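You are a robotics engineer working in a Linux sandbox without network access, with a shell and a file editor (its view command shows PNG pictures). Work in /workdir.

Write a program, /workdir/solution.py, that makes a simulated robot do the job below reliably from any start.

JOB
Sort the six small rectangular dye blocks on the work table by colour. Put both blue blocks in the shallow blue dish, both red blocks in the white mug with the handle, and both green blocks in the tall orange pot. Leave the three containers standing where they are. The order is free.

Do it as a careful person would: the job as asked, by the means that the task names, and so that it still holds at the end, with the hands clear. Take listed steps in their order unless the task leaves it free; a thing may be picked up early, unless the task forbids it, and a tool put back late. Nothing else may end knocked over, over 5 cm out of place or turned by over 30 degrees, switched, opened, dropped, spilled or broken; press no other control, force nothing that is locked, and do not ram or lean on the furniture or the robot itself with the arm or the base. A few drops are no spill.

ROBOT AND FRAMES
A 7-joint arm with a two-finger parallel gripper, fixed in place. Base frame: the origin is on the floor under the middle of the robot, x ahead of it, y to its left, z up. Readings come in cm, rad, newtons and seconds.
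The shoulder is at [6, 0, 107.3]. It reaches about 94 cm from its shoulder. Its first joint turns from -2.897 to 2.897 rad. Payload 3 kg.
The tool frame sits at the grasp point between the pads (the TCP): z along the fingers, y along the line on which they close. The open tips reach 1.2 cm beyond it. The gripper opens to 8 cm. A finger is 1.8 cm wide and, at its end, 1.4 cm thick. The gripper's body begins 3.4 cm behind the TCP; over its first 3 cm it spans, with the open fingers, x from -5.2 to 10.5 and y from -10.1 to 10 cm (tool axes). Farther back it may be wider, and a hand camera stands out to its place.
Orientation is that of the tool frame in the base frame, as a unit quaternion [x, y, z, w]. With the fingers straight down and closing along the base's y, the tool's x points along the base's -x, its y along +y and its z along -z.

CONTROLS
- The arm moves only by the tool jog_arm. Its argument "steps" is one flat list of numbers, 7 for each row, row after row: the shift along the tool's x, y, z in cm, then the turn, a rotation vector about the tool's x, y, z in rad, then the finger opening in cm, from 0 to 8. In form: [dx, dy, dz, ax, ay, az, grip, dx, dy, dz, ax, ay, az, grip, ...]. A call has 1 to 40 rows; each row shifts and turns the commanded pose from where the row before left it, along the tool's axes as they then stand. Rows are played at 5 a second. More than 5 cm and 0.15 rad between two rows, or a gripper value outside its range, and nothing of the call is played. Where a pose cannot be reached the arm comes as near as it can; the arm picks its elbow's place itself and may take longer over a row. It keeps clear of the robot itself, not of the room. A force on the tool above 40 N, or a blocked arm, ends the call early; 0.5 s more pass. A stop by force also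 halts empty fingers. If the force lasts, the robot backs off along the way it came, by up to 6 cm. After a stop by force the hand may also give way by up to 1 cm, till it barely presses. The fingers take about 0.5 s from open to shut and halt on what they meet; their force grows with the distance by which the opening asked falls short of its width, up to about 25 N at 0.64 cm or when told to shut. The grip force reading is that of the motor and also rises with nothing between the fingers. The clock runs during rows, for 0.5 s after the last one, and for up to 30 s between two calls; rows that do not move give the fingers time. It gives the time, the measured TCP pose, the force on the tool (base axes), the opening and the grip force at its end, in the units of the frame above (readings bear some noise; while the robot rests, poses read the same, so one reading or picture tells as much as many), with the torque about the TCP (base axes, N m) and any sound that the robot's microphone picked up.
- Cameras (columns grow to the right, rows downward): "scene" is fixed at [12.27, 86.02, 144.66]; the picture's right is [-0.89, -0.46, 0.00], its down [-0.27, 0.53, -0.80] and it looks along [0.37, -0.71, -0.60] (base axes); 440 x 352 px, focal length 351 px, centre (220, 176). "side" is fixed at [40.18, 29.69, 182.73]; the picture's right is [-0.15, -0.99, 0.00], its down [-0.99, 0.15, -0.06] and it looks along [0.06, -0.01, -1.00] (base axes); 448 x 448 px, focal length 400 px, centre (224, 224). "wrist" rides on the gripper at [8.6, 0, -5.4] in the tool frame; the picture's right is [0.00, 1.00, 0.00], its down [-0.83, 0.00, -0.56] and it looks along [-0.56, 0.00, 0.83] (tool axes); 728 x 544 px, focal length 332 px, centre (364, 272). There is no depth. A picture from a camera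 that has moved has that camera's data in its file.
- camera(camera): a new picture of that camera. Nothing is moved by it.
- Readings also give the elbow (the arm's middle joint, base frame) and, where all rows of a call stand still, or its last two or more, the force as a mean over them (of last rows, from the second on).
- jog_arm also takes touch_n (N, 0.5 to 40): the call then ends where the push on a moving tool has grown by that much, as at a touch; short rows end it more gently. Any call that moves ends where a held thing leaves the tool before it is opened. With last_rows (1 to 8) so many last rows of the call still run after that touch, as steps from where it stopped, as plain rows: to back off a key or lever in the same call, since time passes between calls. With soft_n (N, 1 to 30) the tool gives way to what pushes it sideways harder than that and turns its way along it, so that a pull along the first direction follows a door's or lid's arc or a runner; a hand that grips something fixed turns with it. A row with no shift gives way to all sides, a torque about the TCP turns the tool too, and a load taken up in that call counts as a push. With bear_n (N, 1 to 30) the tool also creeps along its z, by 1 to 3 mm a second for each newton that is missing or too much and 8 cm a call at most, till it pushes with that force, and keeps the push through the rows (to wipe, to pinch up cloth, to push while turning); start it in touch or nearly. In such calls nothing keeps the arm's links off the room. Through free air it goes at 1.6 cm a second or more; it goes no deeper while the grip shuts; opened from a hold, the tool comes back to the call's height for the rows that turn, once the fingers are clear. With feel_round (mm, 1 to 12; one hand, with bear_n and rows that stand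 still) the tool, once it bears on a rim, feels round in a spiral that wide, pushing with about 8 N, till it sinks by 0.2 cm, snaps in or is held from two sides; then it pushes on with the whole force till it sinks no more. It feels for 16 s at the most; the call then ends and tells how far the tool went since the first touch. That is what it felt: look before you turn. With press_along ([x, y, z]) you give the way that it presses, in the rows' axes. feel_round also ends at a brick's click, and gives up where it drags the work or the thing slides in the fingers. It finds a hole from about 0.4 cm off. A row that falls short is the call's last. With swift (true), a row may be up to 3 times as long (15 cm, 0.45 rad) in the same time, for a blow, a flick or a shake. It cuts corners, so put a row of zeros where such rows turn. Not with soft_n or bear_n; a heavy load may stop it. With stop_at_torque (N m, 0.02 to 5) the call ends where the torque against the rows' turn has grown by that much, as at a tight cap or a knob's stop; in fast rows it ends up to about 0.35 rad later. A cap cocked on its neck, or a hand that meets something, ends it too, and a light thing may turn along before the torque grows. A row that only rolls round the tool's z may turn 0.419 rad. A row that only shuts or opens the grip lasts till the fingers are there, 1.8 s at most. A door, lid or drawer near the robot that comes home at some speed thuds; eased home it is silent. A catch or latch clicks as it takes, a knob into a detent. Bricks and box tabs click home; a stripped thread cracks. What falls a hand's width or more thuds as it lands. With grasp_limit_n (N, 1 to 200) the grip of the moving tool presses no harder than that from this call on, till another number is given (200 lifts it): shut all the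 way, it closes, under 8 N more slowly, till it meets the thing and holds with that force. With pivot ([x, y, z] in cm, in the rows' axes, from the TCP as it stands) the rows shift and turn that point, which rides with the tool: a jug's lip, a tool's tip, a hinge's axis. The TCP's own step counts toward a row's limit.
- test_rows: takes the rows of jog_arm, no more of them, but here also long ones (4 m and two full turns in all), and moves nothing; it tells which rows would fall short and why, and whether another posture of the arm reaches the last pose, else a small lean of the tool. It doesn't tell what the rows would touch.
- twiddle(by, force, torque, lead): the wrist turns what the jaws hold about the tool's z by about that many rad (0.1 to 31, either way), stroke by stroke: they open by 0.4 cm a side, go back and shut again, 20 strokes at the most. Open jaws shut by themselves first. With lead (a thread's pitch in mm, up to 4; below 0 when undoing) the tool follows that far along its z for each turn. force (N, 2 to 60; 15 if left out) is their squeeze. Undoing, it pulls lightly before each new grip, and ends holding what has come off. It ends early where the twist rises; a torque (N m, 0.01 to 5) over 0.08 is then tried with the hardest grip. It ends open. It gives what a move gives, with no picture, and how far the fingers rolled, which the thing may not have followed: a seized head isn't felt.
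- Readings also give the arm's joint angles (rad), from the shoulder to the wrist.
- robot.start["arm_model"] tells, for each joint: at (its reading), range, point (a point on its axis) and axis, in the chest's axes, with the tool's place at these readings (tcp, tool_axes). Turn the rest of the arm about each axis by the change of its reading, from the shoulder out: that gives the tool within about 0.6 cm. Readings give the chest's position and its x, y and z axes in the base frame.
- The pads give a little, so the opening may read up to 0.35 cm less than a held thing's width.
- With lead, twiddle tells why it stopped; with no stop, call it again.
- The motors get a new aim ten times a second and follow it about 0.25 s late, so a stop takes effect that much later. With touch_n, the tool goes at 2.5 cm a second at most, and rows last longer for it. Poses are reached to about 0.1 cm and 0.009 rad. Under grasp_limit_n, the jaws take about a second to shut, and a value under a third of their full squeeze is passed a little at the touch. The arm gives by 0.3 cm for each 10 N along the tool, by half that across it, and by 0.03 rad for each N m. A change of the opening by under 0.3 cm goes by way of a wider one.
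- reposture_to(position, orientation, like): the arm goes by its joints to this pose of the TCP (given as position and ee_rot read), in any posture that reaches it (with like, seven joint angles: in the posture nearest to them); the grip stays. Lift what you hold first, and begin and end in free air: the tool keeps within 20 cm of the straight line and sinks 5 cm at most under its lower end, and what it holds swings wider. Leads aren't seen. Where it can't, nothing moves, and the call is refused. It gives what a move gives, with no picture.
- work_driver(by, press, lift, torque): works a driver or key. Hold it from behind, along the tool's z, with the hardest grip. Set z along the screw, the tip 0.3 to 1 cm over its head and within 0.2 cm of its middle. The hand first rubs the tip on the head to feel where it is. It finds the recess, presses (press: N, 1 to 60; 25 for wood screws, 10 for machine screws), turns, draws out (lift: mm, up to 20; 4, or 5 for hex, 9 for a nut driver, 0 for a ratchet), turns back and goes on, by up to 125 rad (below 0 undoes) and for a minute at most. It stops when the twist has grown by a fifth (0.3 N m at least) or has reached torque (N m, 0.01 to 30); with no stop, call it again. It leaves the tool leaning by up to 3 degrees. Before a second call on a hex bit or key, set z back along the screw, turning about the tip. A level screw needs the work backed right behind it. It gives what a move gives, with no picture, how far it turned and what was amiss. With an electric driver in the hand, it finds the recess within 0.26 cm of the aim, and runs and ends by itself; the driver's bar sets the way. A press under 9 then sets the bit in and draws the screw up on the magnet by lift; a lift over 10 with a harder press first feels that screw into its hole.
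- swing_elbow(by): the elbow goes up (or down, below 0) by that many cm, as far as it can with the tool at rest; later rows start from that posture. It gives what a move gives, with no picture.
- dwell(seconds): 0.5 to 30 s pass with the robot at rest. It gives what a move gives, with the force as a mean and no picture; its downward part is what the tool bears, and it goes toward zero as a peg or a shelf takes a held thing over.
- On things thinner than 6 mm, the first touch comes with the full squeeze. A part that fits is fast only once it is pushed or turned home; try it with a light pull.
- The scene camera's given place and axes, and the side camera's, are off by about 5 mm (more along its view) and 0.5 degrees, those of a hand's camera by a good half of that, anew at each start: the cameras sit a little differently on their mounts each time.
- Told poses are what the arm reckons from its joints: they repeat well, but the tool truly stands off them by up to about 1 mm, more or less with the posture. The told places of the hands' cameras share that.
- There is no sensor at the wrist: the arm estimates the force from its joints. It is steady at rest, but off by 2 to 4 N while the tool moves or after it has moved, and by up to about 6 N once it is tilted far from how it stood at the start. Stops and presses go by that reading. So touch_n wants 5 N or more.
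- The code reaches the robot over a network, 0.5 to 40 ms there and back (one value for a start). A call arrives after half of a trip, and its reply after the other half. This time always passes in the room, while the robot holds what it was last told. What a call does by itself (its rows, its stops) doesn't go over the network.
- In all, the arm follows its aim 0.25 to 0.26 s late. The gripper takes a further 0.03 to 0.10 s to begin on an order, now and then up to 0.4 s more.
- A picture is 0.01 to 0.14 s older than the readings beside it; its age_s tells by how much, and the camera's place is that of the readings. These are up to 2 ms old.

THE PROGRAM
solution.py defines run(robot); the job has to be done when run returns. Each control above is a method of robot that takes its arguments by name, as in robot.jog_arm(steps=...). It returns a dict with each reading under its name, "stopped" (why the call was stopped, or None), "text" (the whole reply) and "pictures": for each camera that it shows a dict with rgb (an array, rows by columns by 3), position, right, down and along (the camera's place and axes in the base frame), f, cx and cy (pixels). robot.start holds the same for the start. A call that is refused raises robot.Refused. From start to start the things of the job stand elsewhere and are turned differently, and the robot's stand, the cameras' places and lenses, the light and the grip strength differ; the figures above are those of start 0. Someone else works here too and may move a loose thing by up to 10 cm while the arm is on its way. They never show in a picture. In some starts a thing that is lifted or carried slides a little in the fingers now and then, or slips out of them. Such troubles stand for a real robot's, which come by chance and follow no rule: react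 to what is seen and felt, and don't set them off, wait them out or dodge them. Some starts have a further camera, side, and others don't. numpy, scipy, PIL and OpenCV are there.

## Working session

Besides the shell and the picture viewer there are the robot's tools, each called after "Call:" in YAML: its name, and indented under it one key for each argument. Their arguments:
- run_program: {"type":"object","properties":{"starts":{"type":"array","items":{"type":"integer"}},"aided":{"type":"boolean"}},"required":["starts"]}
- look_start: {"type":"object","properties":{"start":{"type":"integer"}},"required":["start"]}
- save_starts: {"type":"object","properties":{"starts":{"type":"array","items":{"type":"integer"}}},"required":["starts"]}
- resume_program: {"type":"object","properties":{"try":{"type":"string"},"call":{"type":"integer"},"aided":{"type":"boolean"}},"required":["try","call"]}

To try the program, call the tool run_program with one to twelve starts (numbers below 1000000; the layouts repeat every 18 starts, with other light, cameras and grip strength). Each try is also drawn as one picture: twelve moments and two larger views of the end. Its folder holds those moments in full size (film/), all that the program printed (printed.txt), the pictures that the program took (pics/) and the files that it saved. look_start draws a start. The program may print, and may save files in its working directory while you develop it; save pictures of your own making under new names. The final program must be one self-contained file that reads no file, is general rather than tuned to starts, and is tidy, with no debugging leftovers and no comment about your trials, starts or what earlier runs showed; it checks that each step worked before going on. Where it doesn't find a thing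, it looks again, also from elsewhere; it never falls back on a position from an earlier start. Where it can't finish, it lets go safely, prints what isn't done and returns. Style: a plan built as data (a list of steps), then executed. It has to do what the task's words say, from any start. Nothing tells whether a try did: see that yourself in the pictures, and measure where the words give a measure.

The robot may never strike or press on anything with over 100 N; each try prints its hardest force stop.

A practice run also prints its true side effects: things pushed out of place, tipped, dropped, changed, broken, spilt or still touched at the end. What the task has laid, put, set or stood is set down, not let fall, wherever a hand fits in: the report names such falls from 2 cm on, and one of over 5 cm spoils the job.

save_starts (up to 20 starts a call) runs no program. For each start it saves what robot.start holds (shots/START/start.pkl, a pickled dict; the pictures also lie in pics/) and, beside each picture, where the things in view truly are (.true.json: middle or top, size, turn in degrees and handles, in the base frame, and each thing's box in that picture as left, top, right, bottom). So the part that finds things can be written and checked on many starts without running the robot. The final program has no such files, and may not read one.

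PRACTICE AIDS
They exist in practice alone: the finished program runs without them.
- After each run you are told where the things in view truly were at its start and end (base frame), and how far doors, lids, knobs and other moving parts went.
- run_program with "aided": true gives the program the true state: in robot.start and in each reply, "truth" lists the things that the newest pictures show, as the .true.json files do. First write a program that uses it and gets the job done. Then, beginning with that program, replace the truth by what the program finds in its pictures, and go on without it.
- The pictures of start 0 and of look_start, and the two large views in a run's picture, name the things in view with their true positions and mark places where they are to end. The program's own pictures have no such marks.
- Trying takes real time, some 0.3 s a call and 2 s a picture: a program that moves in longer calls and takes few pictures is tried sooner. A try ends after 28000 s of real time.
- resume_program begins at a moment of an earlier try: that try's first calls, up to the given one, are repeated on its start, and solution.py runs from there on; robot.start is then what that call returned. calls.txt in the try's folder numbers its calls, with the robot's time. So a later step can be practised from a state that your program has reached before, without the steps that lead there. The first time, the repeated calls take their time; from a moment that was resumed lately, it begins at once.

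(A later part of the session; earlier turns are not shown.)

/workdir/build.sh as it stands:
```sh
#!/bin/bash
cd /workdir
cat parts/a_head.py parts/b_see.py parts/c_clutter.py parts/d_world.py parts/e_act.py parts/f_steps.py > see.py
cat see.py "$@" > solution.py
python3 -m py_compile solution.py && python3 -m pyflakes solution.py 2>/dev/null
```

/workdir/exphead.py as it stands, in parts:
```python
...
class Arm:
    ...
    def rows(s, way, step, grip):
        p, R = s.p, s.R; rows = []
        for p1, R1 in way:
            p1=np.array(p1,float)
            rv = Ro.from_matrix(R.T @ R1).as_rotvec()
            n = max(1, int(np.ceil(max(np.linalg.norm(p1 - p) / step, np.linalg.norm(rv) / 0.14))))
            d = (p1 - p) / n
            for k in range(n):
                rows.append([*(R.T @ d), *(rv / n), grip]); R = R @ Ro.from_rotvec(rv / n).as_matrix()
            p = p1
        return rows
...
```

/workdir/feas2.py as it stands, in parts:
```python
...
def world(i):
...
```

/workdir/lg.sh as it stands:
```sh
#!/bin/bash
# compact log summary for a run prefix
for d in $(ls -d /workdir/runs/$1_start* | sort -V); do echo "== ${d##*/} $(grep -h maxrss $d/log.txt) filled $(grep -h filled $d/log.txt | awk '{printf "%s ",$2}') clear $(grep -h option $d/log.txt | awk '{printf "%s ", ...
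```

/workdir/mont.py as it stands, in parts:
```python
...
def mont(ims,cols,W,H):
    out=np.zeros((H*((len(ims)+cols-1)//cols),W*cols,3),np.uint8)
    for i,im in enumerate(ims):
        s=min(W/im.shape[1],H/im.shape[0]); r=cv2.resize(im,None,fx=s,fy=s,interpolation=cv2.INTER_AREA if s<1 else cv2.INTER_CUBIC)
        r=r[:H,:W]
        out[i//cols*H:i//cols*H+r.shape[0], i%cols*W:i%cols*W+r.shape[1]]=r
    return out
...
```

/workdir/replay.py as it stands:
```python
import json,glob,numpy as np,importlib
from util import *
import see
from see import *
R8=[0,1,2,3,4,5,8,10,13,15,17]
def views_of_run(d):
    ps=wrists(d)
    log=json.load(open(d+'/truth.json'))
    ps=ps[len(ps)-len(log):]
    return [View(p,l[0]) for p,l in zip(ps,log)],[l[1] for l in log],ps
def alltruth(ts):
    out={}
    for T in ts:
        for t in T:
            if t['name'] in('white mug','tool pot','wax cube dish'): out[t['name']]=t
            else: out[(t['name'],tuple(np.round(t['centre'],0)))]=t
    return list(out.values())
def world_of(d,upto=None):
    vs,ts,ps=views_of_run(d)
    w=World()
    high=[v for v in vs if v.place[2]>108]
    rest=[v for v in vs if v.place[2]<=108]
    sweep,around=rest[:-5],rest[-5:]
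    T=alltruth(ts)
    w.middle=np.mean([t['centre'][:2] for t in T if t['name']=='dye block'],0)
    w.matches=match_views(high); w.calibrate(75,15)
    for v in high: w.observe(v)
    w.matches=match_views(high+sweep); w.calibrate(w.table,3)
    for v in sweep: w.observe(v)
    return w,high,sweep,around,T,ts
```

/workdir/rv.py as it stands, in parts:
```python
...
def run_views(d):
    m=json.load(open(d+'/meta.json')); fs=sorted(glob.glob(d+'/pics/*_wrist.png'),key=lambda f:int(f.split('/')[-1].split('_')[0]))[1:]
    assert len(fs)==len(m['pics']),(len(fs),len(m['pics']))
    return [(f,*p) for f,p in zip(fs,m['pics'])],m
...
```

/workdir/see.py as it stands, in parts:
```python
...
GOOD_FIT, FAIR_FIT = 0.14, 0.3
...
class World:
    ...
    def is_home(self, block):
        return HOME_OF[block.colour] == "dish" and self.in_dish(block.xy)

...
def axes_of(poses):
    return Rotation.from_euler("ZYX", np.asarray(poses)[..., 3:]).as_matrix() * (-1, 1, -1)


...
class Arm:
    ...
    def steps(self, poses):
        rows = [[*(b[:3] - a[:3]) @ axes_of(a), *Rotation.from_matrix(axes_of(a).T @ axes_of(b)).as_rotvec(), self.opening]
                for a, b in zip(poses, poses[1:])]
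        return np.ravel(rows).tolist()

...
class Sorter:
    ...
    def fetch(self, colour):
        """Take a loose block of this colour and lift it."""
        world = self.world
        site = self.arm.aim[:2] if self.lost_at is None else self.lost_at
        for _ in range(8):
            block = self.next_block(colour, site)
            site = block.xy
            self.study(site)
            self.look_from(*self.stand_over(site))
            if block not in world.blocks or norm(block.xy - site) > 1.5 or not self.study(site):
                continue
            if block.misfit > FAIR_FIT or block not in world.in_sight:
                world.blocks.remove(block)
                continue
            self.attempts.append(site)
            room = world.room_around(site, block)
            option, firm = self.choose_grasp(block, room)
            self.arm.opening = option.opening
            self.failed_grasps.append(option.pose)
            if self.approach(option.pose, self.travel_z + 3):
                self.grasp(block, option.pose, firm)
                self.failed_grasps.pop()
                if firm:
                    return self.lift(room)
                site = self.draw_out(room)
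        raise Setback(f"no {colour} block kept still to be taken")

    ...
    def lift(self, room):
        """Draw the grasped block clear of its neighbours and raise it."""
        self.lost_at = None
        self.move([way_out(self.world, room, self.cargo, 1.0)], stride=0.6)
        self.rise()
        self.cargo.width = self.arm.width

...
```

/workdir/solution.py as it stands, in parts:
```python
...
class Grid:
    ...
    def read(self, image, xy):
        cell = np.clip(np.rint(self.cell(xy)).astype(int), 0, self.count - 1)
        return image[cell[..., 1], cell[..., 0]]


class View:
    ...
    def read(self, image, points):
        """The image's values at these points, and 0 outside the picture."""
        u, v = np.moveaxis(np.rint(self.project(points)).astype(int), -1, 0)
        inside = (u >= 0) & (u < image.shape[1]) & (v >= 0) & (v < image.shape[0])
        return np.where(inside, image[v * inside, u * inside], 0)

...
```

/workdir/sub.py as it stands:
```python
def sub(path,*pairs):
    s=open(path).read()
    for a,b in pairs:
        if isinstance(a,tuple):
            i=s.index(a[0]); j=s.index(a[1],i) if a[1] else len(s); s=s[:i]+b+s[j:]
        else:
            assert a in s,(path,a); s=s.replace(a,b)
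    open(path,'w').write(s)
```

```bash
cd /workdir && ./lg.sh 022 | grep -v "slipped out\|stopped in row .*force on the tool" ; echo; grep -n "blue" runs/022_start4/log.txt | cut -c1-220 | head -30
```

```text
== 022_start4 maxrss 369 twist [0.806, 30] filled 10.49 14.73 7.85 13.15 10.25  clear 2.2 2.0 1.1 0.45 0.9 0.9 0.45 2.89 1.18 0.45 0.81 0.79 0.76 2.37 2.41 0.95 0.76 
  way_out changed  1.0 [-0.3, -0.52]
  pinch changed  green [74.26, 11.73] 115.5 misfit 0.04 w 3.37 z 77.62 table 75.97
  way_out changed  4.0 [-1.2, 0.0]
  way_out changed  1.0 [-1.04, -0.6]
  way_out changed  1.0 [-0.3, 0.52]
SETBACK a loose blue block was not found
SETBACK a loose blue block was not found
SETBACK a loose blue block was not found
SETBACK a loose blue block was not found
SETBACK a loose blue block was not found
== 022_start5 maxrss 365 twist [0.756, 0] filled 9.8 15.84 8.28 13.15 8.22 16.47  clear 3.61 2.75 1.1 0.76 0.55 0.56 0.25 0.45 1.74 1.74 0.71 0.76 0.99 0.76 1.77 7.2 0.75 1.74 0.95 1.03 0.76 
  way_out changed  1.0 [-1.04, -0.6]
  pinch changed  green [65.82, 26.31] 42.0 misfit 0.04 w 3.45 z 77.6 table 75.95
  pinch changed  green [66.0, 26.35] 42.0 misfit 0.04 w 3.41 z 77.57 table 75.95
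  way_out changed  1.0 [0.6, 0.0]
  pinch changed  blue [44.2, 41.41] 64.5 misfit 0.03 w 2.4 z 77.65 table 75.95
  way_out changed  4.0 [0.0, -3.6]
  way_out changed  1.0 [0.0, 0.6]
== 022_start9 maxrss 374 twist [0.677, 6] filled 10.87 13.31 8.39 11.87 8.24 16.69  clear 2.95 2.75 1.35 0.76 0.71 0.5 0.9 0.9 0.25 0.45 2.75 5.06 0.79 0.7 0.79 1.25 0.76 1.82 1.45 0.55 0.81 1.75 0.81 
  way_out changed  1.0 [-0.52, -0.3]
  pinch changed  green [71.8, 25.58] 39.0 misfit 0.04 w 3.44 z 77.64 table 75.98
  pinch changed  green [72.34, 25.81] 49.5 misfit 0.03 w 3.4 z 77.7 table 75.98
  way_out changed  4.0 [-0.52, -0.3]
  approach: changed set() ['dish', ('blue', 73.3, 13.1)] z 81.65
  approach: changed set() ['dish', ('blue', 73.3, 13.0)] z 81.63
  way_out changed  1.0 [0.6, 0.0]
  pinch changed  red [76.04, 16.37] 28.5 misfit 0.05 w 2.38 z 77.7 table 75.98
  way_out changed  4.0 [-4.68, 2.7]
  way_out changed  1.0 [2.08, -1.2]
== 022_start12 maxrss 359 twist [0.646, 5] filled 10.08 10.93 7.87 10.76 8.47 16.9  clear 2.93 2.89 0.55 0.25 0.76 2.67 0.76 0.81 4.1 2.77 0.76 0.5 1.82 0.76 2.02 0.99 4.01 0.91 0.25 0.76 
  pinch changed  green [68.18, 22.4] 36.0 misfit 0.06 w 2.41 z 77.36 table 75.99
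  way_out changed  4.0 [-2.1, -3.64]
  way_out changed  1.0 [-0.52, 0.3]
  pinch changed  red [75.91, 17.3] 31.5 misfit 0.05 w 2.41 z 77.66 table 75.99
  way_out changed  4.0 [-4.2, 0.0]
  way_out changed  1.0 [-1.04, -0.6]
  way_out changed  1.0 [-0.3, 0.52]
== 022_start17 maxrss 393 twist [0.654, 12] filled 10.49 13.8 8.05  clear 5.06 3.5 0.91 0.81 0.71 0.25 0.81 1.95 1.25 1.75 1.2 4.6 0.25 1.75 0.81 
  way_out changed  1.0 [-1.2, 0.0]
  pinch changed  green [68.87, 13.65] 31.5 misfit 0.09 w 2.43 z 77.76 table 76.02
  way_out changed  1.0 [-0.3, 0.52]
  approach: changed set() ['dish', ('red', 70.0, 18.1)] z 81.44
SETBACK the hand has no room at the red block
SETBACK the hand has no room at the blue block
SETBACK the hand has no room at the red block
SETBACK the hand has no room at the red block
  pinch changed  red [69.56, 13.69] 24.0 misfit 0.05 w 2.4 z 77.69 table 76.02
  way_out changed  4.0 [-4.8, 0.0]
SETBACK the hand has no room at the red block
SETBACK the hand has no room at the blue block
SETBACK the hand has no room at the blue block
SETBACK the hand has no room at the blue block
SETBACK the hand has no room at the red block
SETBACK the hand has no room at the blue block
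SETBACK a block is still lying outside its container
SETBACK a block is still lying outside its container
SETBACK a block is still lying outside its container
SETBACK a block is still lying outside its container

58:  grasp blue [44.06, 31.26] 115.5 misfit 0.04 w 2.41 z 77.37 table 75.97
59:fetch blue t 580.4 cpu 4.0 pics 110 mug [46.9, 46.8] dish [66.36, 30.43] pot [79.74, 15.91] 
60:SETBACK the blue block slipped out of the fingers
61:deliver blue t 586.9 cpu 0.01 pics 110 mug [46.9, 46.8] dish [66.36, 30.43] pot [79.74, 15.91] 
63:  grasp blue [68.6, 5.44] 96.0 misfit 0.03 w 2.41 z 77.45 table 75.97
64:fetch blue t 625.8 cpu 4.19 pics 118 mug [46.9, 46.8] dish [66.38, 30.4] pot [79.72, 15.92] 
65:SETBACK the blue block slipped out of the fingers
66:deliver blue t 634.2 cpu 0.01 pics 118 mug [46.9, 46.8] dish [66.38, 30.4] pot [79.72, 15.92] 
68:  grasp blue [39.63, 46.1] 70.5 misfit 0.09 w 3.48 z 77.68 table 75.97
70:fetch blue t 658.5 cpu 2.04 pics 121 mug [46.9, 46.82] dish [66.34, 30.43] pot [79.72, 15.92] 
72:deliver blue t 680.0 cpu 2.28 pics 123 mug [46.9, 46.82] dish [66.35, 30.43] pot [79.72, 15.92] 
74:confirm blue t 682.3 cpu 0.16 pics 124 mug [46.9, 46.82] dish [66.39, 30.43] pot [79.72, 15.92] 
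75:SETBACK a loose blue block was not found
76:fetch blue t 771.3 cpu 4.58 pics 153 mug [46.9, 46.78] dish [66.36, 30.44] pot [79.73, 15.93] 
77:SETBACK a loose blue block was not found
78:fetch blue t 1009.6 cpu 11.93 pics 236 mug [46.89, 46.76] dish [66.36, 30.42] pot [79.72, 15.95] 
79:SETBACK a loose blue block was not found
80:fetch blue t 1199.2 cpu 9.6 pics 301 mug [46.88, 46.77] dish [66.35, 30.43] pot [79.7, 15.93] 
81:SETBACK a loose blue block was not found
82:fetch blue t 1292.0 cpu 4.36 pics 330 mug [46.89, 46.77] dish [66.34, 30.42] pot [79.72, 15.94] 
83:SETBACK a loose blue block was not found
84:fetch blue t 1687.1 cpu 21.25 pics 467 mug [46.89, 46.77] dish [66.36, 30.42] pot [79.71, 15.92] 
```

View /workdir/runs/022_start17/film.png

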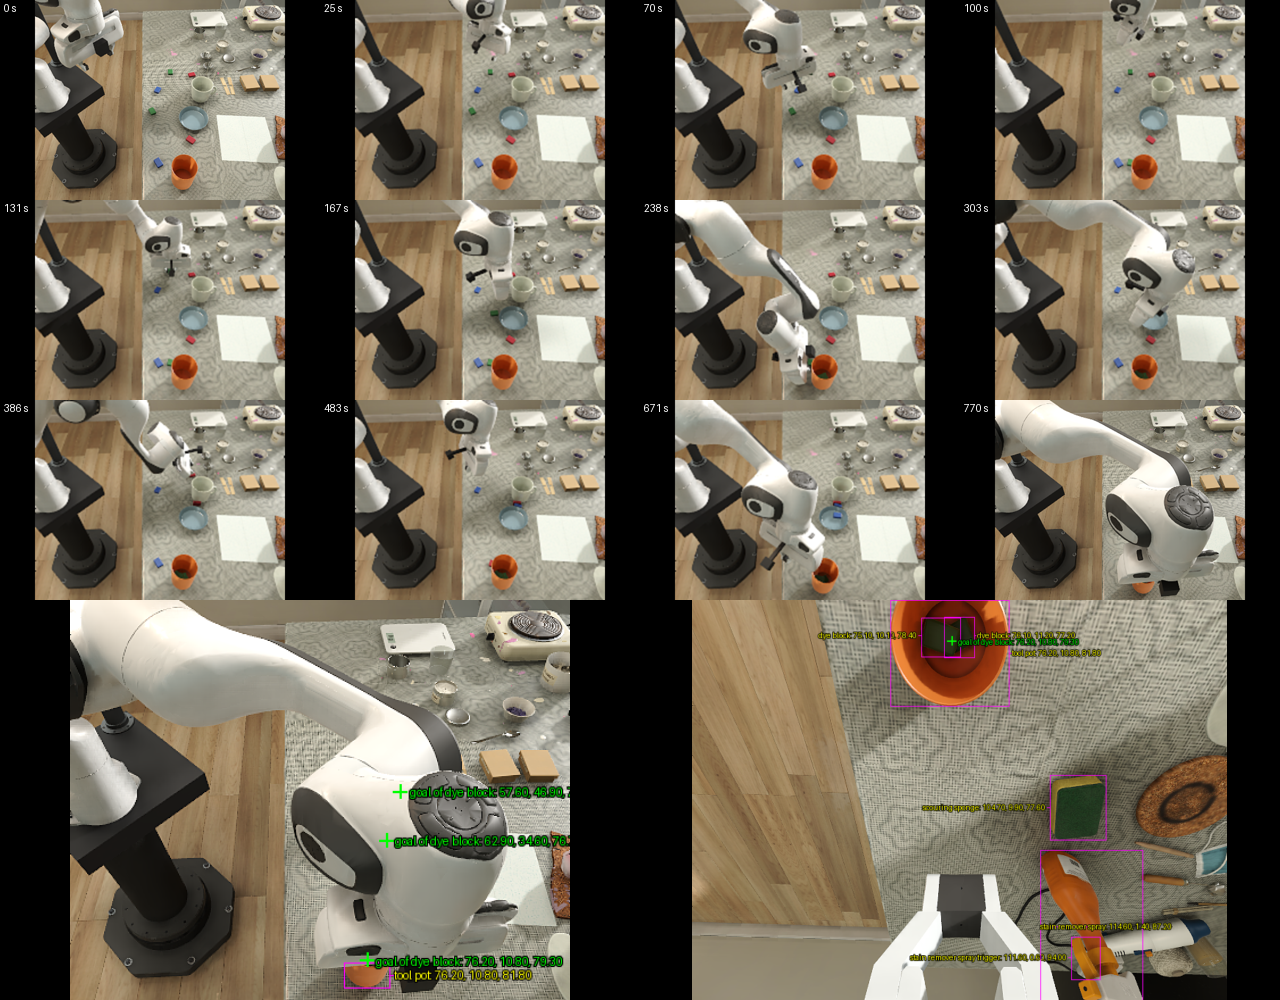

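```bash
cd /workdir && sed -n 55,75p runs/022_start4/log.txt | cut -c1-220; ls runs/022_start4/pics | sed -n 230,260p | tr '\n' ' '; cat rv.py | head -40; cat mont.py
```

```text
  filled 13.15
confirm red t 526.8 cpu 0.13 pics 97 mug [46.91, 46.77] dish [66.39, 30.42] pot [79.74, 15.91] 
  option [44.04, 31.29, 77.37, 2.04, 0.0, 0.0] open 3.75 clear 2.37
  grasp blue [44.06, 31.26] 115.5 misfit 0.04 w 2.41 z 77.37 table 75.97
fetch blue t 580.4 cpu 4.0 pics 110 mug [46.9, 46.8] dish [66.36, 30.43] pot [79.74, 15.91] 
SETBACK the blue block slipped out of the fingers
deliver blue t 586.9 cpu 0.01 pics 110 mug [46.9, 46.8] dish [66.36, 30.43] pot [79.74, 15.91] 
  option [68.6, 5.46, 77.45, 1.68, -0.09, 0.0] open 3.75 clear 2.41
  grasp blue [68.6, 5.44] 96.0 misfit 0.03 w 2.41 z 77.45 table 75.97
fetch blue t 625.8 cpu 4.19 pics 118 mug [46.9, 46.8] dish [66.38, 30.4] pot [79.72, 15.92] 
SETBACK the blue block slipped out of the fingers
deliver blue t 634.2 cpu 0.01 pics 118 mug [46.9, 46.8] dish [66.38, 30.4] pot [79.72, 15.92] 
  option [39.17, 46.38, 77.68, 2.8, 0.79, 0.0] open 4.75 clear 0.95
  grasp blue [39.63, 46.1] 70.5 misfit 0.09 w 3.48 z 77.68 table 75.97
  way_out changed  1.0 [-0.3, 0.52]
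fetch blue t 658.5 cpu 2.04 pics 121 mug [46.9, 46.82] dish [66.34, 30.43] pot [79.72, 15.92] 
  option [68.21, 29.32, 78.54, 2.81, 0.5, 0.0] open 4.28 clear 0.76
deliver blue t 680.0 cpu 2.28 pics 123 mug [46.9, 46.82] dish [66.35, 30.43] pot [79.72, 15.92] 
  filled 10.25
confirm blue t 682.3 cpu 0.16 pics 124 mug [46.9, 46.82] dish [66.39, 30.43] pot [79.72, 15.92] 
SETBACK a loose blue block was not found
1163_wrist.png 1166_wrist.json 1166_wrist.png 1168_wrist.json 1168_wrist.png 1170_wrist.json 1170_wrist.png 1172_wrist.json 1172_wrist.png 1174_wrist.json 1174_wrist.png 1176_wrist.json 1176_wrist.png 1179_wrist.json 1179_wrist.png 117_wrist.json 117_wrist.png 1182_wrist.json 1182_wrist.png 1184_wrist.json 1184_wrist.png 1186_wrist.json 1186_wrist.png 1188_wrist.json 1188_wrist.png 1190_wrist.json 1190_wrist.png 1193_wrist.json 1193_wrist.png 1196_wrist.json 1196_wrist.png from replay import *
def run_views(d):
    m=json.load(open(d+'/meta.json')); fs=sorted(glob.glob(d+'/pics/*_wrist.png'),key=lambda f:int(f.split('/')[-1].split('_')[0]))[1:]
    assert len(fs)==len(m['pics']),(len(fs),len(m['pics']))
    return [(f,*p) for f,p in zip(fs,m['pics'])],m
def mkview(f,w,m):
    p=lp(f); v=View(p,w); v.remount(*np.array(m['mount'])); return v,p
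import pickle, numpy as np, cv2
def mont(ims,cols,W,H):
    out=np.zeros((H*((len(ims)+cols-1)//cols),W*cols,3),np.uint8)
    for i,im in enumerate(ims):
        s=min(W/im.shape[1],H/im.shape[0]); r=cv2.resize(im,None,fx=s,fy=s,interpolation=cv2.INTER_AREA if s<1 else cv2.INTER_CUBIC)
        r=r[:H,:W]
        out[i//cols*H:i//cols*H+r.shape[0], i%cols*W:i%cols*W+r.shape[1]]=r
    return out
if __name__=='__main__':
    S=[pickle.load(open(f'shots/{i}/start.pkl','rb')) for i in range(18)]
    for k in range(2):
        cv2.imwrite(f'v/scene{k}.png',mont([s['pictures']['scene']['rgb'][...,::-1] for s in S[k*9:k*9+9]],3,550,440))
        cv2.imwrite(f'v/wrist{k}.png',mont([s['pictures']['wrist']['rgb'][...,::-1] for s in S[k*9:k*9+9]],3,582,435))
```

```bash
cd /workdir && cat > t15.py <<'EOF'
from rv import *
from mont import mont
vs,m=run_views('runs/022_start4')
ims=[cv2.imread(vs[i][0]) for i in (118,121,122,123)]
print([vs[i] for i in (118,121,122,123)])
cv2.imwrite('v/t15.png',mont(ims,2,728,544))
EOF
python3 t15.py; cat replay.py | head -30
```

```text
[('runs/022_start4/pics/429_wrist.png', 0.0, None, 'fetch'), ('runs/022_start4/pics/444_wrist.png', 3.48, 'blue', 'prepare'), ('runs/022_start4/pics/446_wrist.png', 3.48, 'blue', 'prepare'), ('runs/022_start4/pics/455_wrist.png', 0.0, None, 'confirm')]
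import json,glob,numpy as np,importlib
from util import *
import see
from see import *
R8=[0,1,2,3,4,5,8,10,13,15,17]
def views_of_run(d):
    ps=wrists(d)
    log=json.load(open(d+'/truth.json'))
    ps=ps[len(ps)-len(log):]
    return [View(p,l[0]) for p,l in zip(ps,log)],[l[1] for l in log],ps
def alltruth(ts):
    out={}
    for T in ts:
        for t in T:
            if t['name'] in('white mug','tool pot','wax cube dish'): out[t['name']]=t
            else: out[(t['name'],tuple(np.round(t['centre'],0)))]=t
    return list(out.values())
def world_of(d,upto=None):
    vs,ts,ps=views_of_run(d)
    w=World()
    high=[v for v in vs if v.place[2]>108]
    rest=[v for v in vs if v.place[2]<=108]
    sweep,around=rest[:-5],rest[-5:]
    T=alltruth(ts)
    w.middle=np.mean([t['centre'][:2] for t in T if t['name']=='dye block'],0)
    w.matches=match_views(high); w.calibrate(75,15)
    for v in high: w.observe(v)
    w.matches=match_views(high+sweep); w.calibrate(w.table,3)
    for v in sweep: w.observe(v)
    return w,high,sweep,around,T,ts
```

View /workdir/v/t15.png

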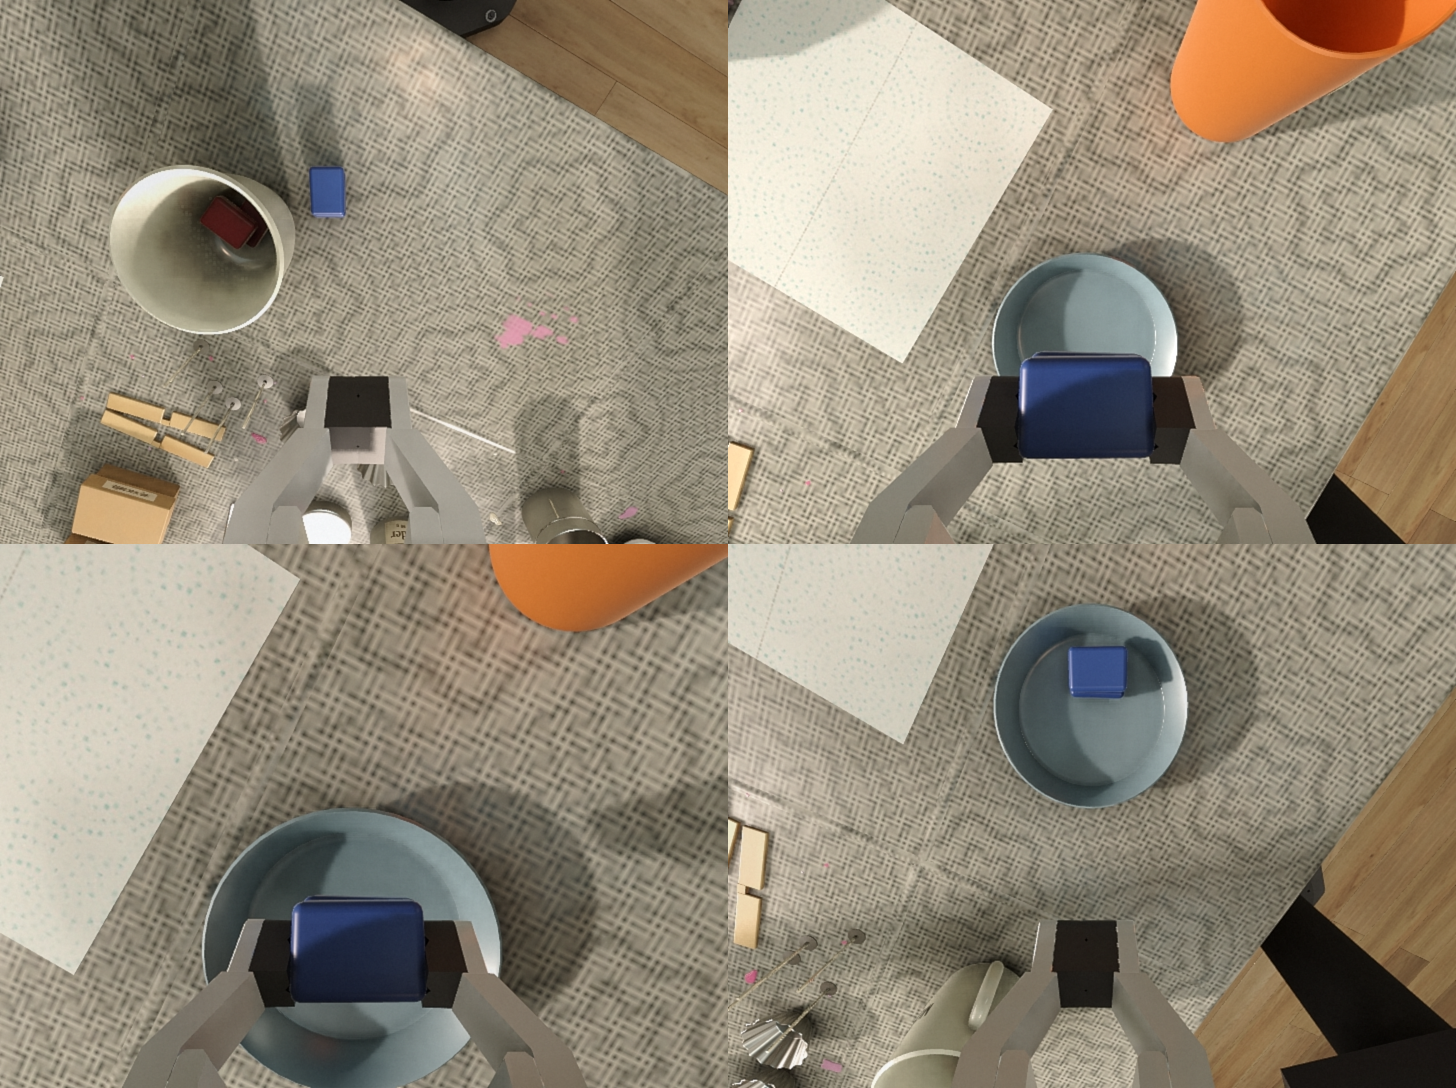

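```bash
cd /workdir && ./build.sh && awk 'length>120{print FILENAME": "FNR": "length}' parts/[a-f]_*.py; python3 - <<'EOF'
import ast,re,collections
s=open('solution.py').read(); t=ast.parse(s)
names=[]
for n in ast.walk(t):
    if isinstance(n,(ast.FunctionDef,ast.ClassDef)): names.append(n.name)
for n in t.body:
    if isinstance(n,ast.Assign):
        for x in ast.walk(n.targets[0]):
            if isinstance(x,ast.Name): names.append(x.id)
    if isinstance(n,(ast.Import,ast.ImportFrom)): names+=[a.asname or a.name for a in n.names]
print([n for n in names if len(re.findall(r'\b'+n+r'\b',s))<2])
for f in ast.walk(t):
    if isinstance(f,ast.FunctionDef):
        used={x.id for x in ast.walk(f) if isinstance(x,ast.Name) and isinstance(x.ctx,ast.Load)}
        st={x.id for x in ast.walk(f) if isinstance(x,ast.Name) and isinstance(x.ctx,ast.Store)}|{a.arg for a in f.args.args}
        u=st-used-{'_','self'}
        if u: print(f.name,u)
attrs=collections.Counter(x.attr for x in ast.walk(t) if isinstance(x,ast.Attribute) and isinstance(x.ctx,ast.Load))
print({x.attr for x in ast.walk(t) if isinstance(x,ast.Attribute) and isinstance(x.ctx,ast.Store)}-set(attrs))
print(len(s.splitlines()))
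EOF
grep -n "#" solution.py | cut -c1-150; grep -n "print(\|open(" solution.py
```

```text
[]
solidity {'layer'}
set()
1420
29:# The job
40:# Colours in the plane (log R/G, log B/G): hue, its tolerance (degrees) and least strength
43:# Scores of a rim (higher is better) and misfits of a block's outline (lower is better)
47:# The robot
54:# Hand, side box, camera, camera stalk and last link as boxes (x, x, y, y, z, z) in the tool frame
59:# A finger's thickness at some heights along the tool's z
62:# Heights above the table
68:# Shift per row
105:# ---------------------------------------------------------------- pictures
217:# ---------------------------------------------------------------- blocks
287:# ---------------------------------------------------------------- containers
371:# ---------------------------------------------------------------- the table and what else stands on it
480:        # Seen from above, a broad thing hides a cone of air over it; only its outer part tells its height.
673:# ---------------------------------------------------------------- planning poses
674:# A pose is (x, y, z, yaw, tilt, roll); all angles 0 is fingers down and closing along the base's y.
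886:# ---------------------------------------------------------------- moving
997:# ---------------------------------------------------------------- the steps of the job
1009:    # Moving
1084:    # Looking
1183:    # Steps
1372:# ---------------------------------------------------------------- the plan
1402:        print(f"Setback in {step.action}: {trouble}")
1418:        print(f"Not done: {left[colour]} {colour} block(s) not known to be in the {HOME_OF[colour]}")
1420:        print("All six blocks are sorted")
```

```bash
cd /workdir && awk 'length>120{print FILENAME": "FNR": "$0}' parts/[a-f]_*.py
```

```text
parts/e_act.py: 43:         rows = [[*(b[:3] - a[:3]) @ axes_of(a), *Rotation.from_matrix(axes_of(a).T @ axes_of(b)).as_rotvec(), self.opening]
parts/e_act.py: 51:         """Go through these poses and rest for some rows; tells whether the arm got there. Slow moves stop at a touch."""
parts/f_steps.py: 203:         for turns, outward in (((0.42, 0.14, -0.14, -0.42), 0), ((-0.7, -0.35, 0, 0.35, 0.7), 9), ((1.2, 0.9, -0.9, -1.2), 0)):
parts/f_steps.py: 373:         seen_home = sum(block.colour == colour and block.misfit < FAIR_FIT and world.is_home(block) for block in world.blocks)
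```

```bash
cd /workdir && cat > ed4.py <<'EOF'
from sub import sub
sub('parts/e_act.py',
(("        rows = [[*(b[:3]", "        return np.ravel(rows)"),
'''        rows = []
        for before, after in zip(poses, poses[1:]):
            axes = axes_of(before)
            turn = Rotation.from_matrix(axes.T @ axes_of(after)).as_rotvec()
            rows.append([*(after[:3] - before[:3]) @ axes, *turn, self.opening])
'''),
('''"""Go through these poses and rest for some rows; tells whether the arm got there. Slow moves stop at a touch."""''',
'''"""Go through these poses, then rest; tells whether the arm got there. Slow moves stop at a touch."""'''))
sub('parts/f_steps.py',
('''        for turns, outward in (((0.42, 0.14, -0.14, -0.42), 0), ((-0.7, -0.35, 0, 0.35, 0.7), 9), ((1.2, 0.9, -0.9, -1.2), 0)):
''','''        sweeps = (((0.42, 0.14, -0.14, -0.42), 0), ((-0.7, -0.35, 0, 0.35, 0.7), 9), ((1.2, 0.9, -0.9, -1.2), 0))
        for turns, outward in sweeps:
'''),
('''        seen_home = sum(block.colour == colour and block.misfit < FAIR_FIT and world.is_home(block) for block in world.blocks)
''','''        seen_home = sum(block.colour == colour and block.misfit < FAIR_FIT and world.is_home(block)
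                        for block in world.blocks)
'''),
('''                self.failed_grasps.pop()
                if firm:
                    return self.lift(room)
''','''                if firm:
                    self.failed_grasps.pop()
                    return self.lift(room)
'''),
('''"""Take a loose block of this colour and lift it."""''','''"""Take a loose block of this colour and lift it; one that is hemmed in is first drawn into the open."""'''))
EOF
python3 ed4.py; ./build.sh; awk 'length>120' solution.py; cmp see.py solution.py && md5sum solution.py
```

```text
ac6b32374c8b85679716fca7d24f21e2  solution.py
```

Call:
run_program:
  starts: [311]

```text
start 311: the program ran to its end; ended at 463 s after 288 calls; force stops 0; side effects: none; picture: runs/023_start311/film.png
truly, at the start (base frame, cm): dye block middle [34.4, 39.9, 76.6], turned -31.0 degrees; white mug middle [42.2, 47.7, 80.7], turned -134.0 degrees; dye block middle [63.1, 19.9, 76.6], turned 74.0 degrees; dye block middle [51.4, 40.0, 76.6], turned 151.0 degrees; wax cube dish middle [59.1, 32.4, 77.1], turned 148.0 degrees; dye block middle [69.7, 4.9, 76.6], turned -101.0 degrees; dye block middle [54.0, 20.1, 76.6], turned -124.0 degrees; tool pot middle [72.1, 23.8, 81.8], turned -50.0 degrees; dye block middle [23.8, 42.4, 76.6], turned -90.0 degrees
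truly, at the end (base frame, cm): dye block middle [41.5, 47.9, 78.2], turned -67.0 degrees; white mug middle [42.2, 47.7, 80.7], turned -134.0 degrees; dye block middle [43.3, 47.7, 77.2], turned 108.0 degrees; dye block middle [57.1, 33.7, 77.0], turned 155.0 degrees; wax cube dish middle [59.1, 32.4, 77.1], turned 149.0 degrees; dye block middle [60.3, 30.4, 77.0], turned -75.0 degrees; dye block middle [72.1, 23.7, 77.2], turned -116.0 degrees; tool pot middle [72.1, 23.8, 81.8], turned -50.0 degrees; dye block middle [72.2, 23.9, 78.4], turned -115.0 degrees; stain remover spray trigger middle [108.1, -2.9, 94.0], turned to -0.0 degrees (shut 0.0, open 20.0); scouring sponge middle [101.1, 6.4, 77.6]; stain remover spray middle [111.0, -2.1, 87.2], turned 15.0 degrees; small dosing cup middle [107.4, 28.1, 78.2], turned -105.0 degrees; paper towel middle [80.2, 38.6, 76.0], its own corners [[65.4, 40.2, 76.0], [78.6, 23.9, 76.0], [94.9, 37.0, 76.0], [81.8, 53.4, 76.0]], 100% lying open; round cork trivet middle [112.6, 20.1, 76.5], turned -105.0 degrees; silicone mat middle [104.3, 33.4, 76.1], turned -105.0 degrees
truly, parts that move: stain remover spray trigger turns from 0 (shut) to 20 (open) degrees: -0 at the start, -0 to -0 on the way, -0 at the end
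All six blocks are sorted
```

```bash
cd /workdir && md5sum solution.py && ls runs/023_start311
```

```text
ac6b32374c8b85679716fca7d24f21e2  solution.py
calls.txt
film
film.png
pics
printed.txt
solution.py
```

Call:
run_program:
  starts: [300,301,302,303,304,305]

```text
start 300: the program ran to its end; ended at 456 s after 289 calls; force stops 0; side effects: none; picture: runs/024_start300/film.png
truly, at the start (base frame, cm): dye block middle [38.6, 42.3, 76.6], turned -114.0 degrees; white mug middle [51.6, 41.7, 80.7], turned -135.0 degrees; dye block middle [73.3, 24.1, 76.6], turned -176.0 degrees; dye block middle [43.4, 33.2, 76.6], turned 106.0 degrees; wax cube dish middle [66.5, 31.1, 77.1], turned -45.0 degrees; dye block middle [73.2, 5.4, 76.6], turned 92.0 degrees; dye block middle [56.8, 23.3, 76.6], turned -102.0 degrees; tool pot middle [82.3, 16.5, 81.8], turned 168.0 degrees; dye block middle [38.7, 49.2, 76.6], turned -52.0 degrees
truly, at the end (base frame, cm): dye block middle [52.4, 42.5, 78.4], turned -103.0 degrees; white mug middle [51.6, 41.7, 80.7], turned -135.0 degrees; dye block middle [52.3, 42.7, 77.2], turned -163.0 degrees; dye block middle [66.6, 33.5, 77.0], turned 61.0 degrees; wax cube dish middle [66.5, 31.1, 77.1], turned -45.0 degrees; dye block middle [66.5, 28.8, 77.0], turned 90.0 degrees; dye block middle [82.3, 16.4, 77.2], turned -125.0 degrees; tool pot middle [82.3, 16.5, 81.8], turned 168.0 degrees; dye block middle [82.3, 16.8, 78.4], turned -61.0 degrees; scouring sponge middle [108.2, 6.4, 77.6]; stain remover spray trigger middle [115.1, -2.9, 94.0], turned to -0.0 degrees (shut 0.0, open 20.0); paper towel middle [87.2, 38.6, 76.0], its own corners [[72.5, 40.2, 76.0], [85.6, 23.9, 76.0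], [102.0, 37.0, 76.0], [88.8, 53.4, 76.0]], 100% lying open; small dosing cup middle [114.4, 28.1, 78.2], turned -105.0 degrees; stain remover spray middle [118.1, -2.1, 87.2], turned 15.0 degrees; bamboo skewer middle [99.8, 50.0, 87.0], turned -105.0 degrees; silicone mat middle [111.4, 33.4, 76.1], turned -105.0 degrees
truly, parts that move: stain remover spray trigger turns from 0 (shut) to 20 (open) degrees: -0 at the start, -0 to -0 on the way, -0 at the end
All six blocks are sorted

start 301: the program ran to its end; ended at 483 s after 304 calls; force stops 0; side effects: none; picture: runs/024_start301/film.png
truly, at the start (base frame, cm): dye block middle [46.1, 57.6, 76.6], turned -142.0 degrees; white mug middle [42.8, 45.8, 80.7], turned 147.0 degrees; dye block middle [55.0, 23.9, 76.6], turned 156.0 degrees; dye block middle [37.8, 37.6, 76.6], turned -23.0 degrees; wax cube dish middle [59.8, 34.3, 77.1], turned -133.0 degrees; dye block middle [61.0, 15.7, 76.6], turned 83.0 degrees; dye block middle [46.5, 29.6, 76.6], turned 88.0 degrees; tool pot middle [78.7, 15.6, 81.8], turned 52.0 degrees; dye block middle [28.6, 50.4, 76.6], turned -135.0 degrees
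truly, at the end (base frame, cm): dye block middle [43.1, 44.6, 78.4], turned -132.0 degrees; white mug middle [42.8, 45.8, 80.7], turned 148.0 degrees; dye block middle [43.7, 45.2, 77.2], turned -166.0 degrees; dye block middle [61.7, 35.3, 77.0], turned 126.0 degrees; wax cube dish middle [59.8, 34.3, 77.1], turned -133.0 degrees; dye block middle [59.8, 31.9, 77.0], turned 86.0 degrees; dye block middle [78.7, 15.4, 77.2], turned 95.0 degrees; tool pot middle [78.7, 15.6, 81.8], turned 52.0 degrees; dye block middle [78.6, 15.5, 78.4], turned -154.0 degrees; scouring sponge middle [104.7, 9.9, 77.6]; paper towel middle [83.7, 42.2, 76.0], its own corners [[68.9, 43.8, 76.0], [82.1, 27.4, 76.0], [98.5, 40.6, 76.0], [85.3, 56.9, 76.0]], 100% lying open; stain remover spray middle [114.6, 1.4, 87.2], turned 15.0 degrees; small dosing cup middle [110.9, 31.6, 78.2], turned -105.0 degrees; silicone mat middle [107.9, 36.9, 76.1], turned -105.0 degrees; bamboo skewer middle [96.3, 53.5, 87.0], turned -105.0 degrees
All six blocks are sorted

start 302: the program ran to its end; ended at 464 s after 289 calls; force stops 0; side effects: none; picture: runs/024_start302/film.png
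truly, at the start (base frame, cm): dye block middle [38.4, 42.2, 76.6], turned 38.0 degrees; white mug middle [51.9, 45.3, 80.7], turned -139.0 degrees; dye block middle [58.0, 16.6, 76.6], turned -82.0 degrees; dye block middle [50.8, 32.1, 76.6], turned 122.0 degrees; wax cube dish middle [65.7, 32.6, 77.1], turned 61.0 degrees; dye block middle [73.2, 15.4, 76.6], turned -14.0 degrees; dye block middle [51.5, 22.3, 76.6], turned -25.0 degrees; tool pot middle [78.4, 23.4, 81.8], turned 124.0 degrees; dye block middle [39.5, 52.0, 76.6], turned -137.0 degrees
truly, at the end (base frame, cm): dye block middle [53.0, 46.1, 78.4], turned 18.0 degrees; white mug middle [51.9, 45.3, 80.7], turned -139.0 degrees; dye block middle [52.9, 46.1, 77.2], turned -91.0 degrees; dye block middle [67.9, 32.5, 77.0], turned 173.0 degrees; wax cube dish middle [65.7, 32.6, 77.1], turned 61.0 degrees; dye block middle [63.8, 31.4, 77.0], turned -57.0 degrees; dye block middle [78.4, 23.4, 77.2], turned -26.0 degrees; tool pot middle [78.4, 23.4, 81.8], turned 125.0 degrees; dye block middle [78.4, 23.5, 78.4], turned -127.0 degrees; scouring sponge middle [104.6, 9.9, 77.6]; stain remover spray trigger middle [111.6, 0.7, 94.0], turned to -0.0 degrees (shut 0.0, open 20.0); paper towel middle [83.7, 42.2, 76.0], its own corners [[68.9, 43.8, 76.0], [82.1, 27.4, 76.0], [98.4, 40.6, 76.0], [85.3, 57.0, 76.0]], 100% lying open; small dosing cup middle [110.9, 31.7, 78.2], turned -105.0 degrees; silicone mat middle [107.8, 37.0, 76.1], turned -105.0 degrees; stain remover spray middle [114.6, 1.5, 87.2], turned 15.0 degrees; round cork trivet middle [116.1, 23.7, 76.5], turned -105.0 degrees
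truly, parts that move: stain remover spray trigger turns from 0 (shut) to 20 (open) degrees: -0 at the start, -0 to -0 on the way, -0 at the end
All six blocks are sorted

start 303: the program ran to its end; ended at 475 s after 295 calls; force stops 0; side effects: none; picture: runs/024_start303/film.png
truly, at the start (base frame, cm): dye block middle [72.0, 6.6, 76.6], turned 177.0 degrees; white mug middle [69.0, -2.1, 80.7], turned -90.0 degrees; dye block middle [59.4, -24.7, 76.6], turned -155.0 degrees; dye block middle [61.0, 2.7, 76.6], turned -164.0 degrees; wax cube dish middle [69.0, -20.0, 77.1], turned -90.0 degrees; dye block middle [60.8, -31.4, 76.6], turned -81.0 degrees; dye block middle [54.6, -11.3, 76.6], turned 81.0 degrees; tool pot middle [52.5, -44.7, 81.8], turned 119.0 degrees; dye block middle [62.5, 10.5, 76.6], turned -68.0 degrees
truly, at the end (base frame, cm): dye block middle [68.6, 0.6, 78.3], turned -166.0 degrees; white mug middle [69.0, -2.1, 80.7], turned -90.0 degrees; dye block middle [68.9, -1.0, 77.2], turned -167.0 degrees; dye block middle [69.0, -22.3, 77.0], turned 116.0 degrees; wax cube dish middle [69.0, -20.0, 77.1], turned -90.0 degrees; dye block middle [69.0, -17.8, 77.0], turned -83.0 degrees; dye block middle [52.5, -44.7, 77.2], turned 80.0 degrees; tool pot middle [52.5, -44.7, 81.8], turned 119.0 degrees; dye block middle [52.5, -44.8, 78.4], turned -70.0 degrees; stain remover spray trigger middle [79.3, -78.5, 94.0], turned to -0.0 degrees (shut 0.0, open 20.0); scouring sponge middle [81.0, -67.0, 77.6]; stain remover spray middle [82.0, -80.0, 87.2], turned -30.0 degrees
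truly, parts that move: stain remover spray trigger turns from 0 (shut) to 20 (open) degrees: -0 at the start, -0 to -0 on the way, -0 at the end
All six blocks are sorted

start 304: the program ran to its end; ended at 470 s after 290 calls; force stops 0; side effects: none; picture: runs/024_start304/film.png
truly, at the start (base frame, cm): dye block middle [37.7, 38.3, 76.6], turned 135.0 degrees; white mug middle [43.3, 50.7, 80.7], turned -148.0 degrees; dye block middle [59.6, 19.2, 76.6], turned 118.0 degrees; dye block middle [45.9, 33.9, 76.6], turned -23.0 degrees; wax cube dish middle [62.8, 33.5, 77.1], turned 0.0 degrees; dye block middle [71.0, 19.1, 76.6], turned 135.0 degrees; dye block middle [50.5, 25.9, 76.6], turned 24.0 degrees; tool pot middle [77.1, 13.2, 81.8], turned -128.0 degrees; dye block middle [29.6, 44.8, 76.6], turned 119.0 degrees
truly, at the end (base frame, cm): dye block middle [44.3, 51.3, 78.4], turned 167.0 degrees; white mug middle [43.3, 50.7, 80.7], turned -148.0 degrees; dye block middle [44.5, 51.3, 77.2], turned 78.0 degrees; dye block middle [60.8, 34.7, 77.0], turned -26.0 degrees; wax cube dish middle [62.8, 33.5, 77.1], turned 0.0 degrees; dye block middle [64.1, 31.4, 77.0], turned 134.0 degrees; dye block middle [77.1, 13.1, 77.2], turned 55.0 degrees; tool pot middle [77.1, 13.2, 81.8], turned -128.0 degrees; dye block middle [77.1, 13.2, 78.4], turned 115.0 degrees; stain remover spray trigger middle [111.6, 0.6, 94.0], turned to -0.0 degrees (shut 0.0, open 20.0); scouring sponge middle [104.7, 9.9, 77.6]; paper towel middle [83.7, 42.2, 76.0], its own corners [[68.9, 43.8, 76.0], [82.1, 27.4, 76.0], [98.5, 40.6, 76.0], [85.3, 56.9, 76.0]], 100% lying open; stain remover spray middle [114.6, 1.4, 87.2], turned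 15.0 degrees; small dosing cup middle [110.9, 31.6, 78.2], turned -105.0 degrees; silicone mat middle [107.9, 36.9, 76.1], turned -105.0 degrees; round cork trivet middle [116.2, 23.7, 76.5], turned -105.0 degrees
truly, parts that move: stain remover spray trigger turns from 0 (shut) to 20 (open) degrees: -0 at the start, -0 to -0 on the way, -0 at the end
All six blocks are sorted

start 305: the program ran to its end; ended at 461 s after 289 calls; force stops 0; side effects: none; picture: runs/024_start305/film.png
truly, at the start (base frame, cm): dye block middle [46.0, 56.1, 76.6], turned -124.0 degrees; white mug middle [58.5, 47.7, 80.7], turned 43.0 degrees; dye block middle [68.2, 26.0, 76.6], turned 4.0 degrees; dye block middle [40.2, 36.8, 76.6], turned -73.0 degrees; wax cube dish middle [62.9, 34.6, 77.1], turned -45.0 degrees; dye block middle [65.0, 10.3, 76.6], turned -16.0 degrees; dye block middle [46.9, 26.0, 76.6], turned 158.0 degrees; tool pot middle [75.2, 11.6, 81.8], turned -137.0 degrees; dye block middle [36.6, 50.3, 76.6], turned 133.0 degrees
truly, at the end (base frame, cm): dye block middle [57.4, 46.8, 78.4], turned -106.0 degrees; white mug middle [58.5, 47.7, 80.7], turned 43.0 degrees; dye block middle [57.8, 47.1, 77.2], turned -14.0 degrees; dye block middle [61.8, 36.6, 77.0], turned -74.0 degrees; wax cube dish middle [62.9, 34.6, 77.1], turned -45.0 degrees; dye block middle [65.0, 33.3, 77.0], turned -25.0 degrees; dye block middle [75.1, 11.6, 77.2], turned 153.0 degrees; tool pot middle [75.2, 11.6, 81.8], turned -137.0 degrees; dye block middle [75.2, 11.6, 78.4], turned 113.0 degrees; scouring sponge middle [104.7, 9.9, 77.6]; stain remover spray middle [114.6, 1.4, 87.2], turned 15.0 degrees; paper towel middle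 [83.7, 42.2, 76.0], its own corners [[68.9, 43.8, 76.0], [82.1, 27.4, 76.0], [98.5, 40.6, 76.0], [85.3, 56.9, 76.0]], 100% lying open; small dosing cup middle [110.9, 31.6, 78.2], turned -105.0 degrees
All six blocks are sorted
```

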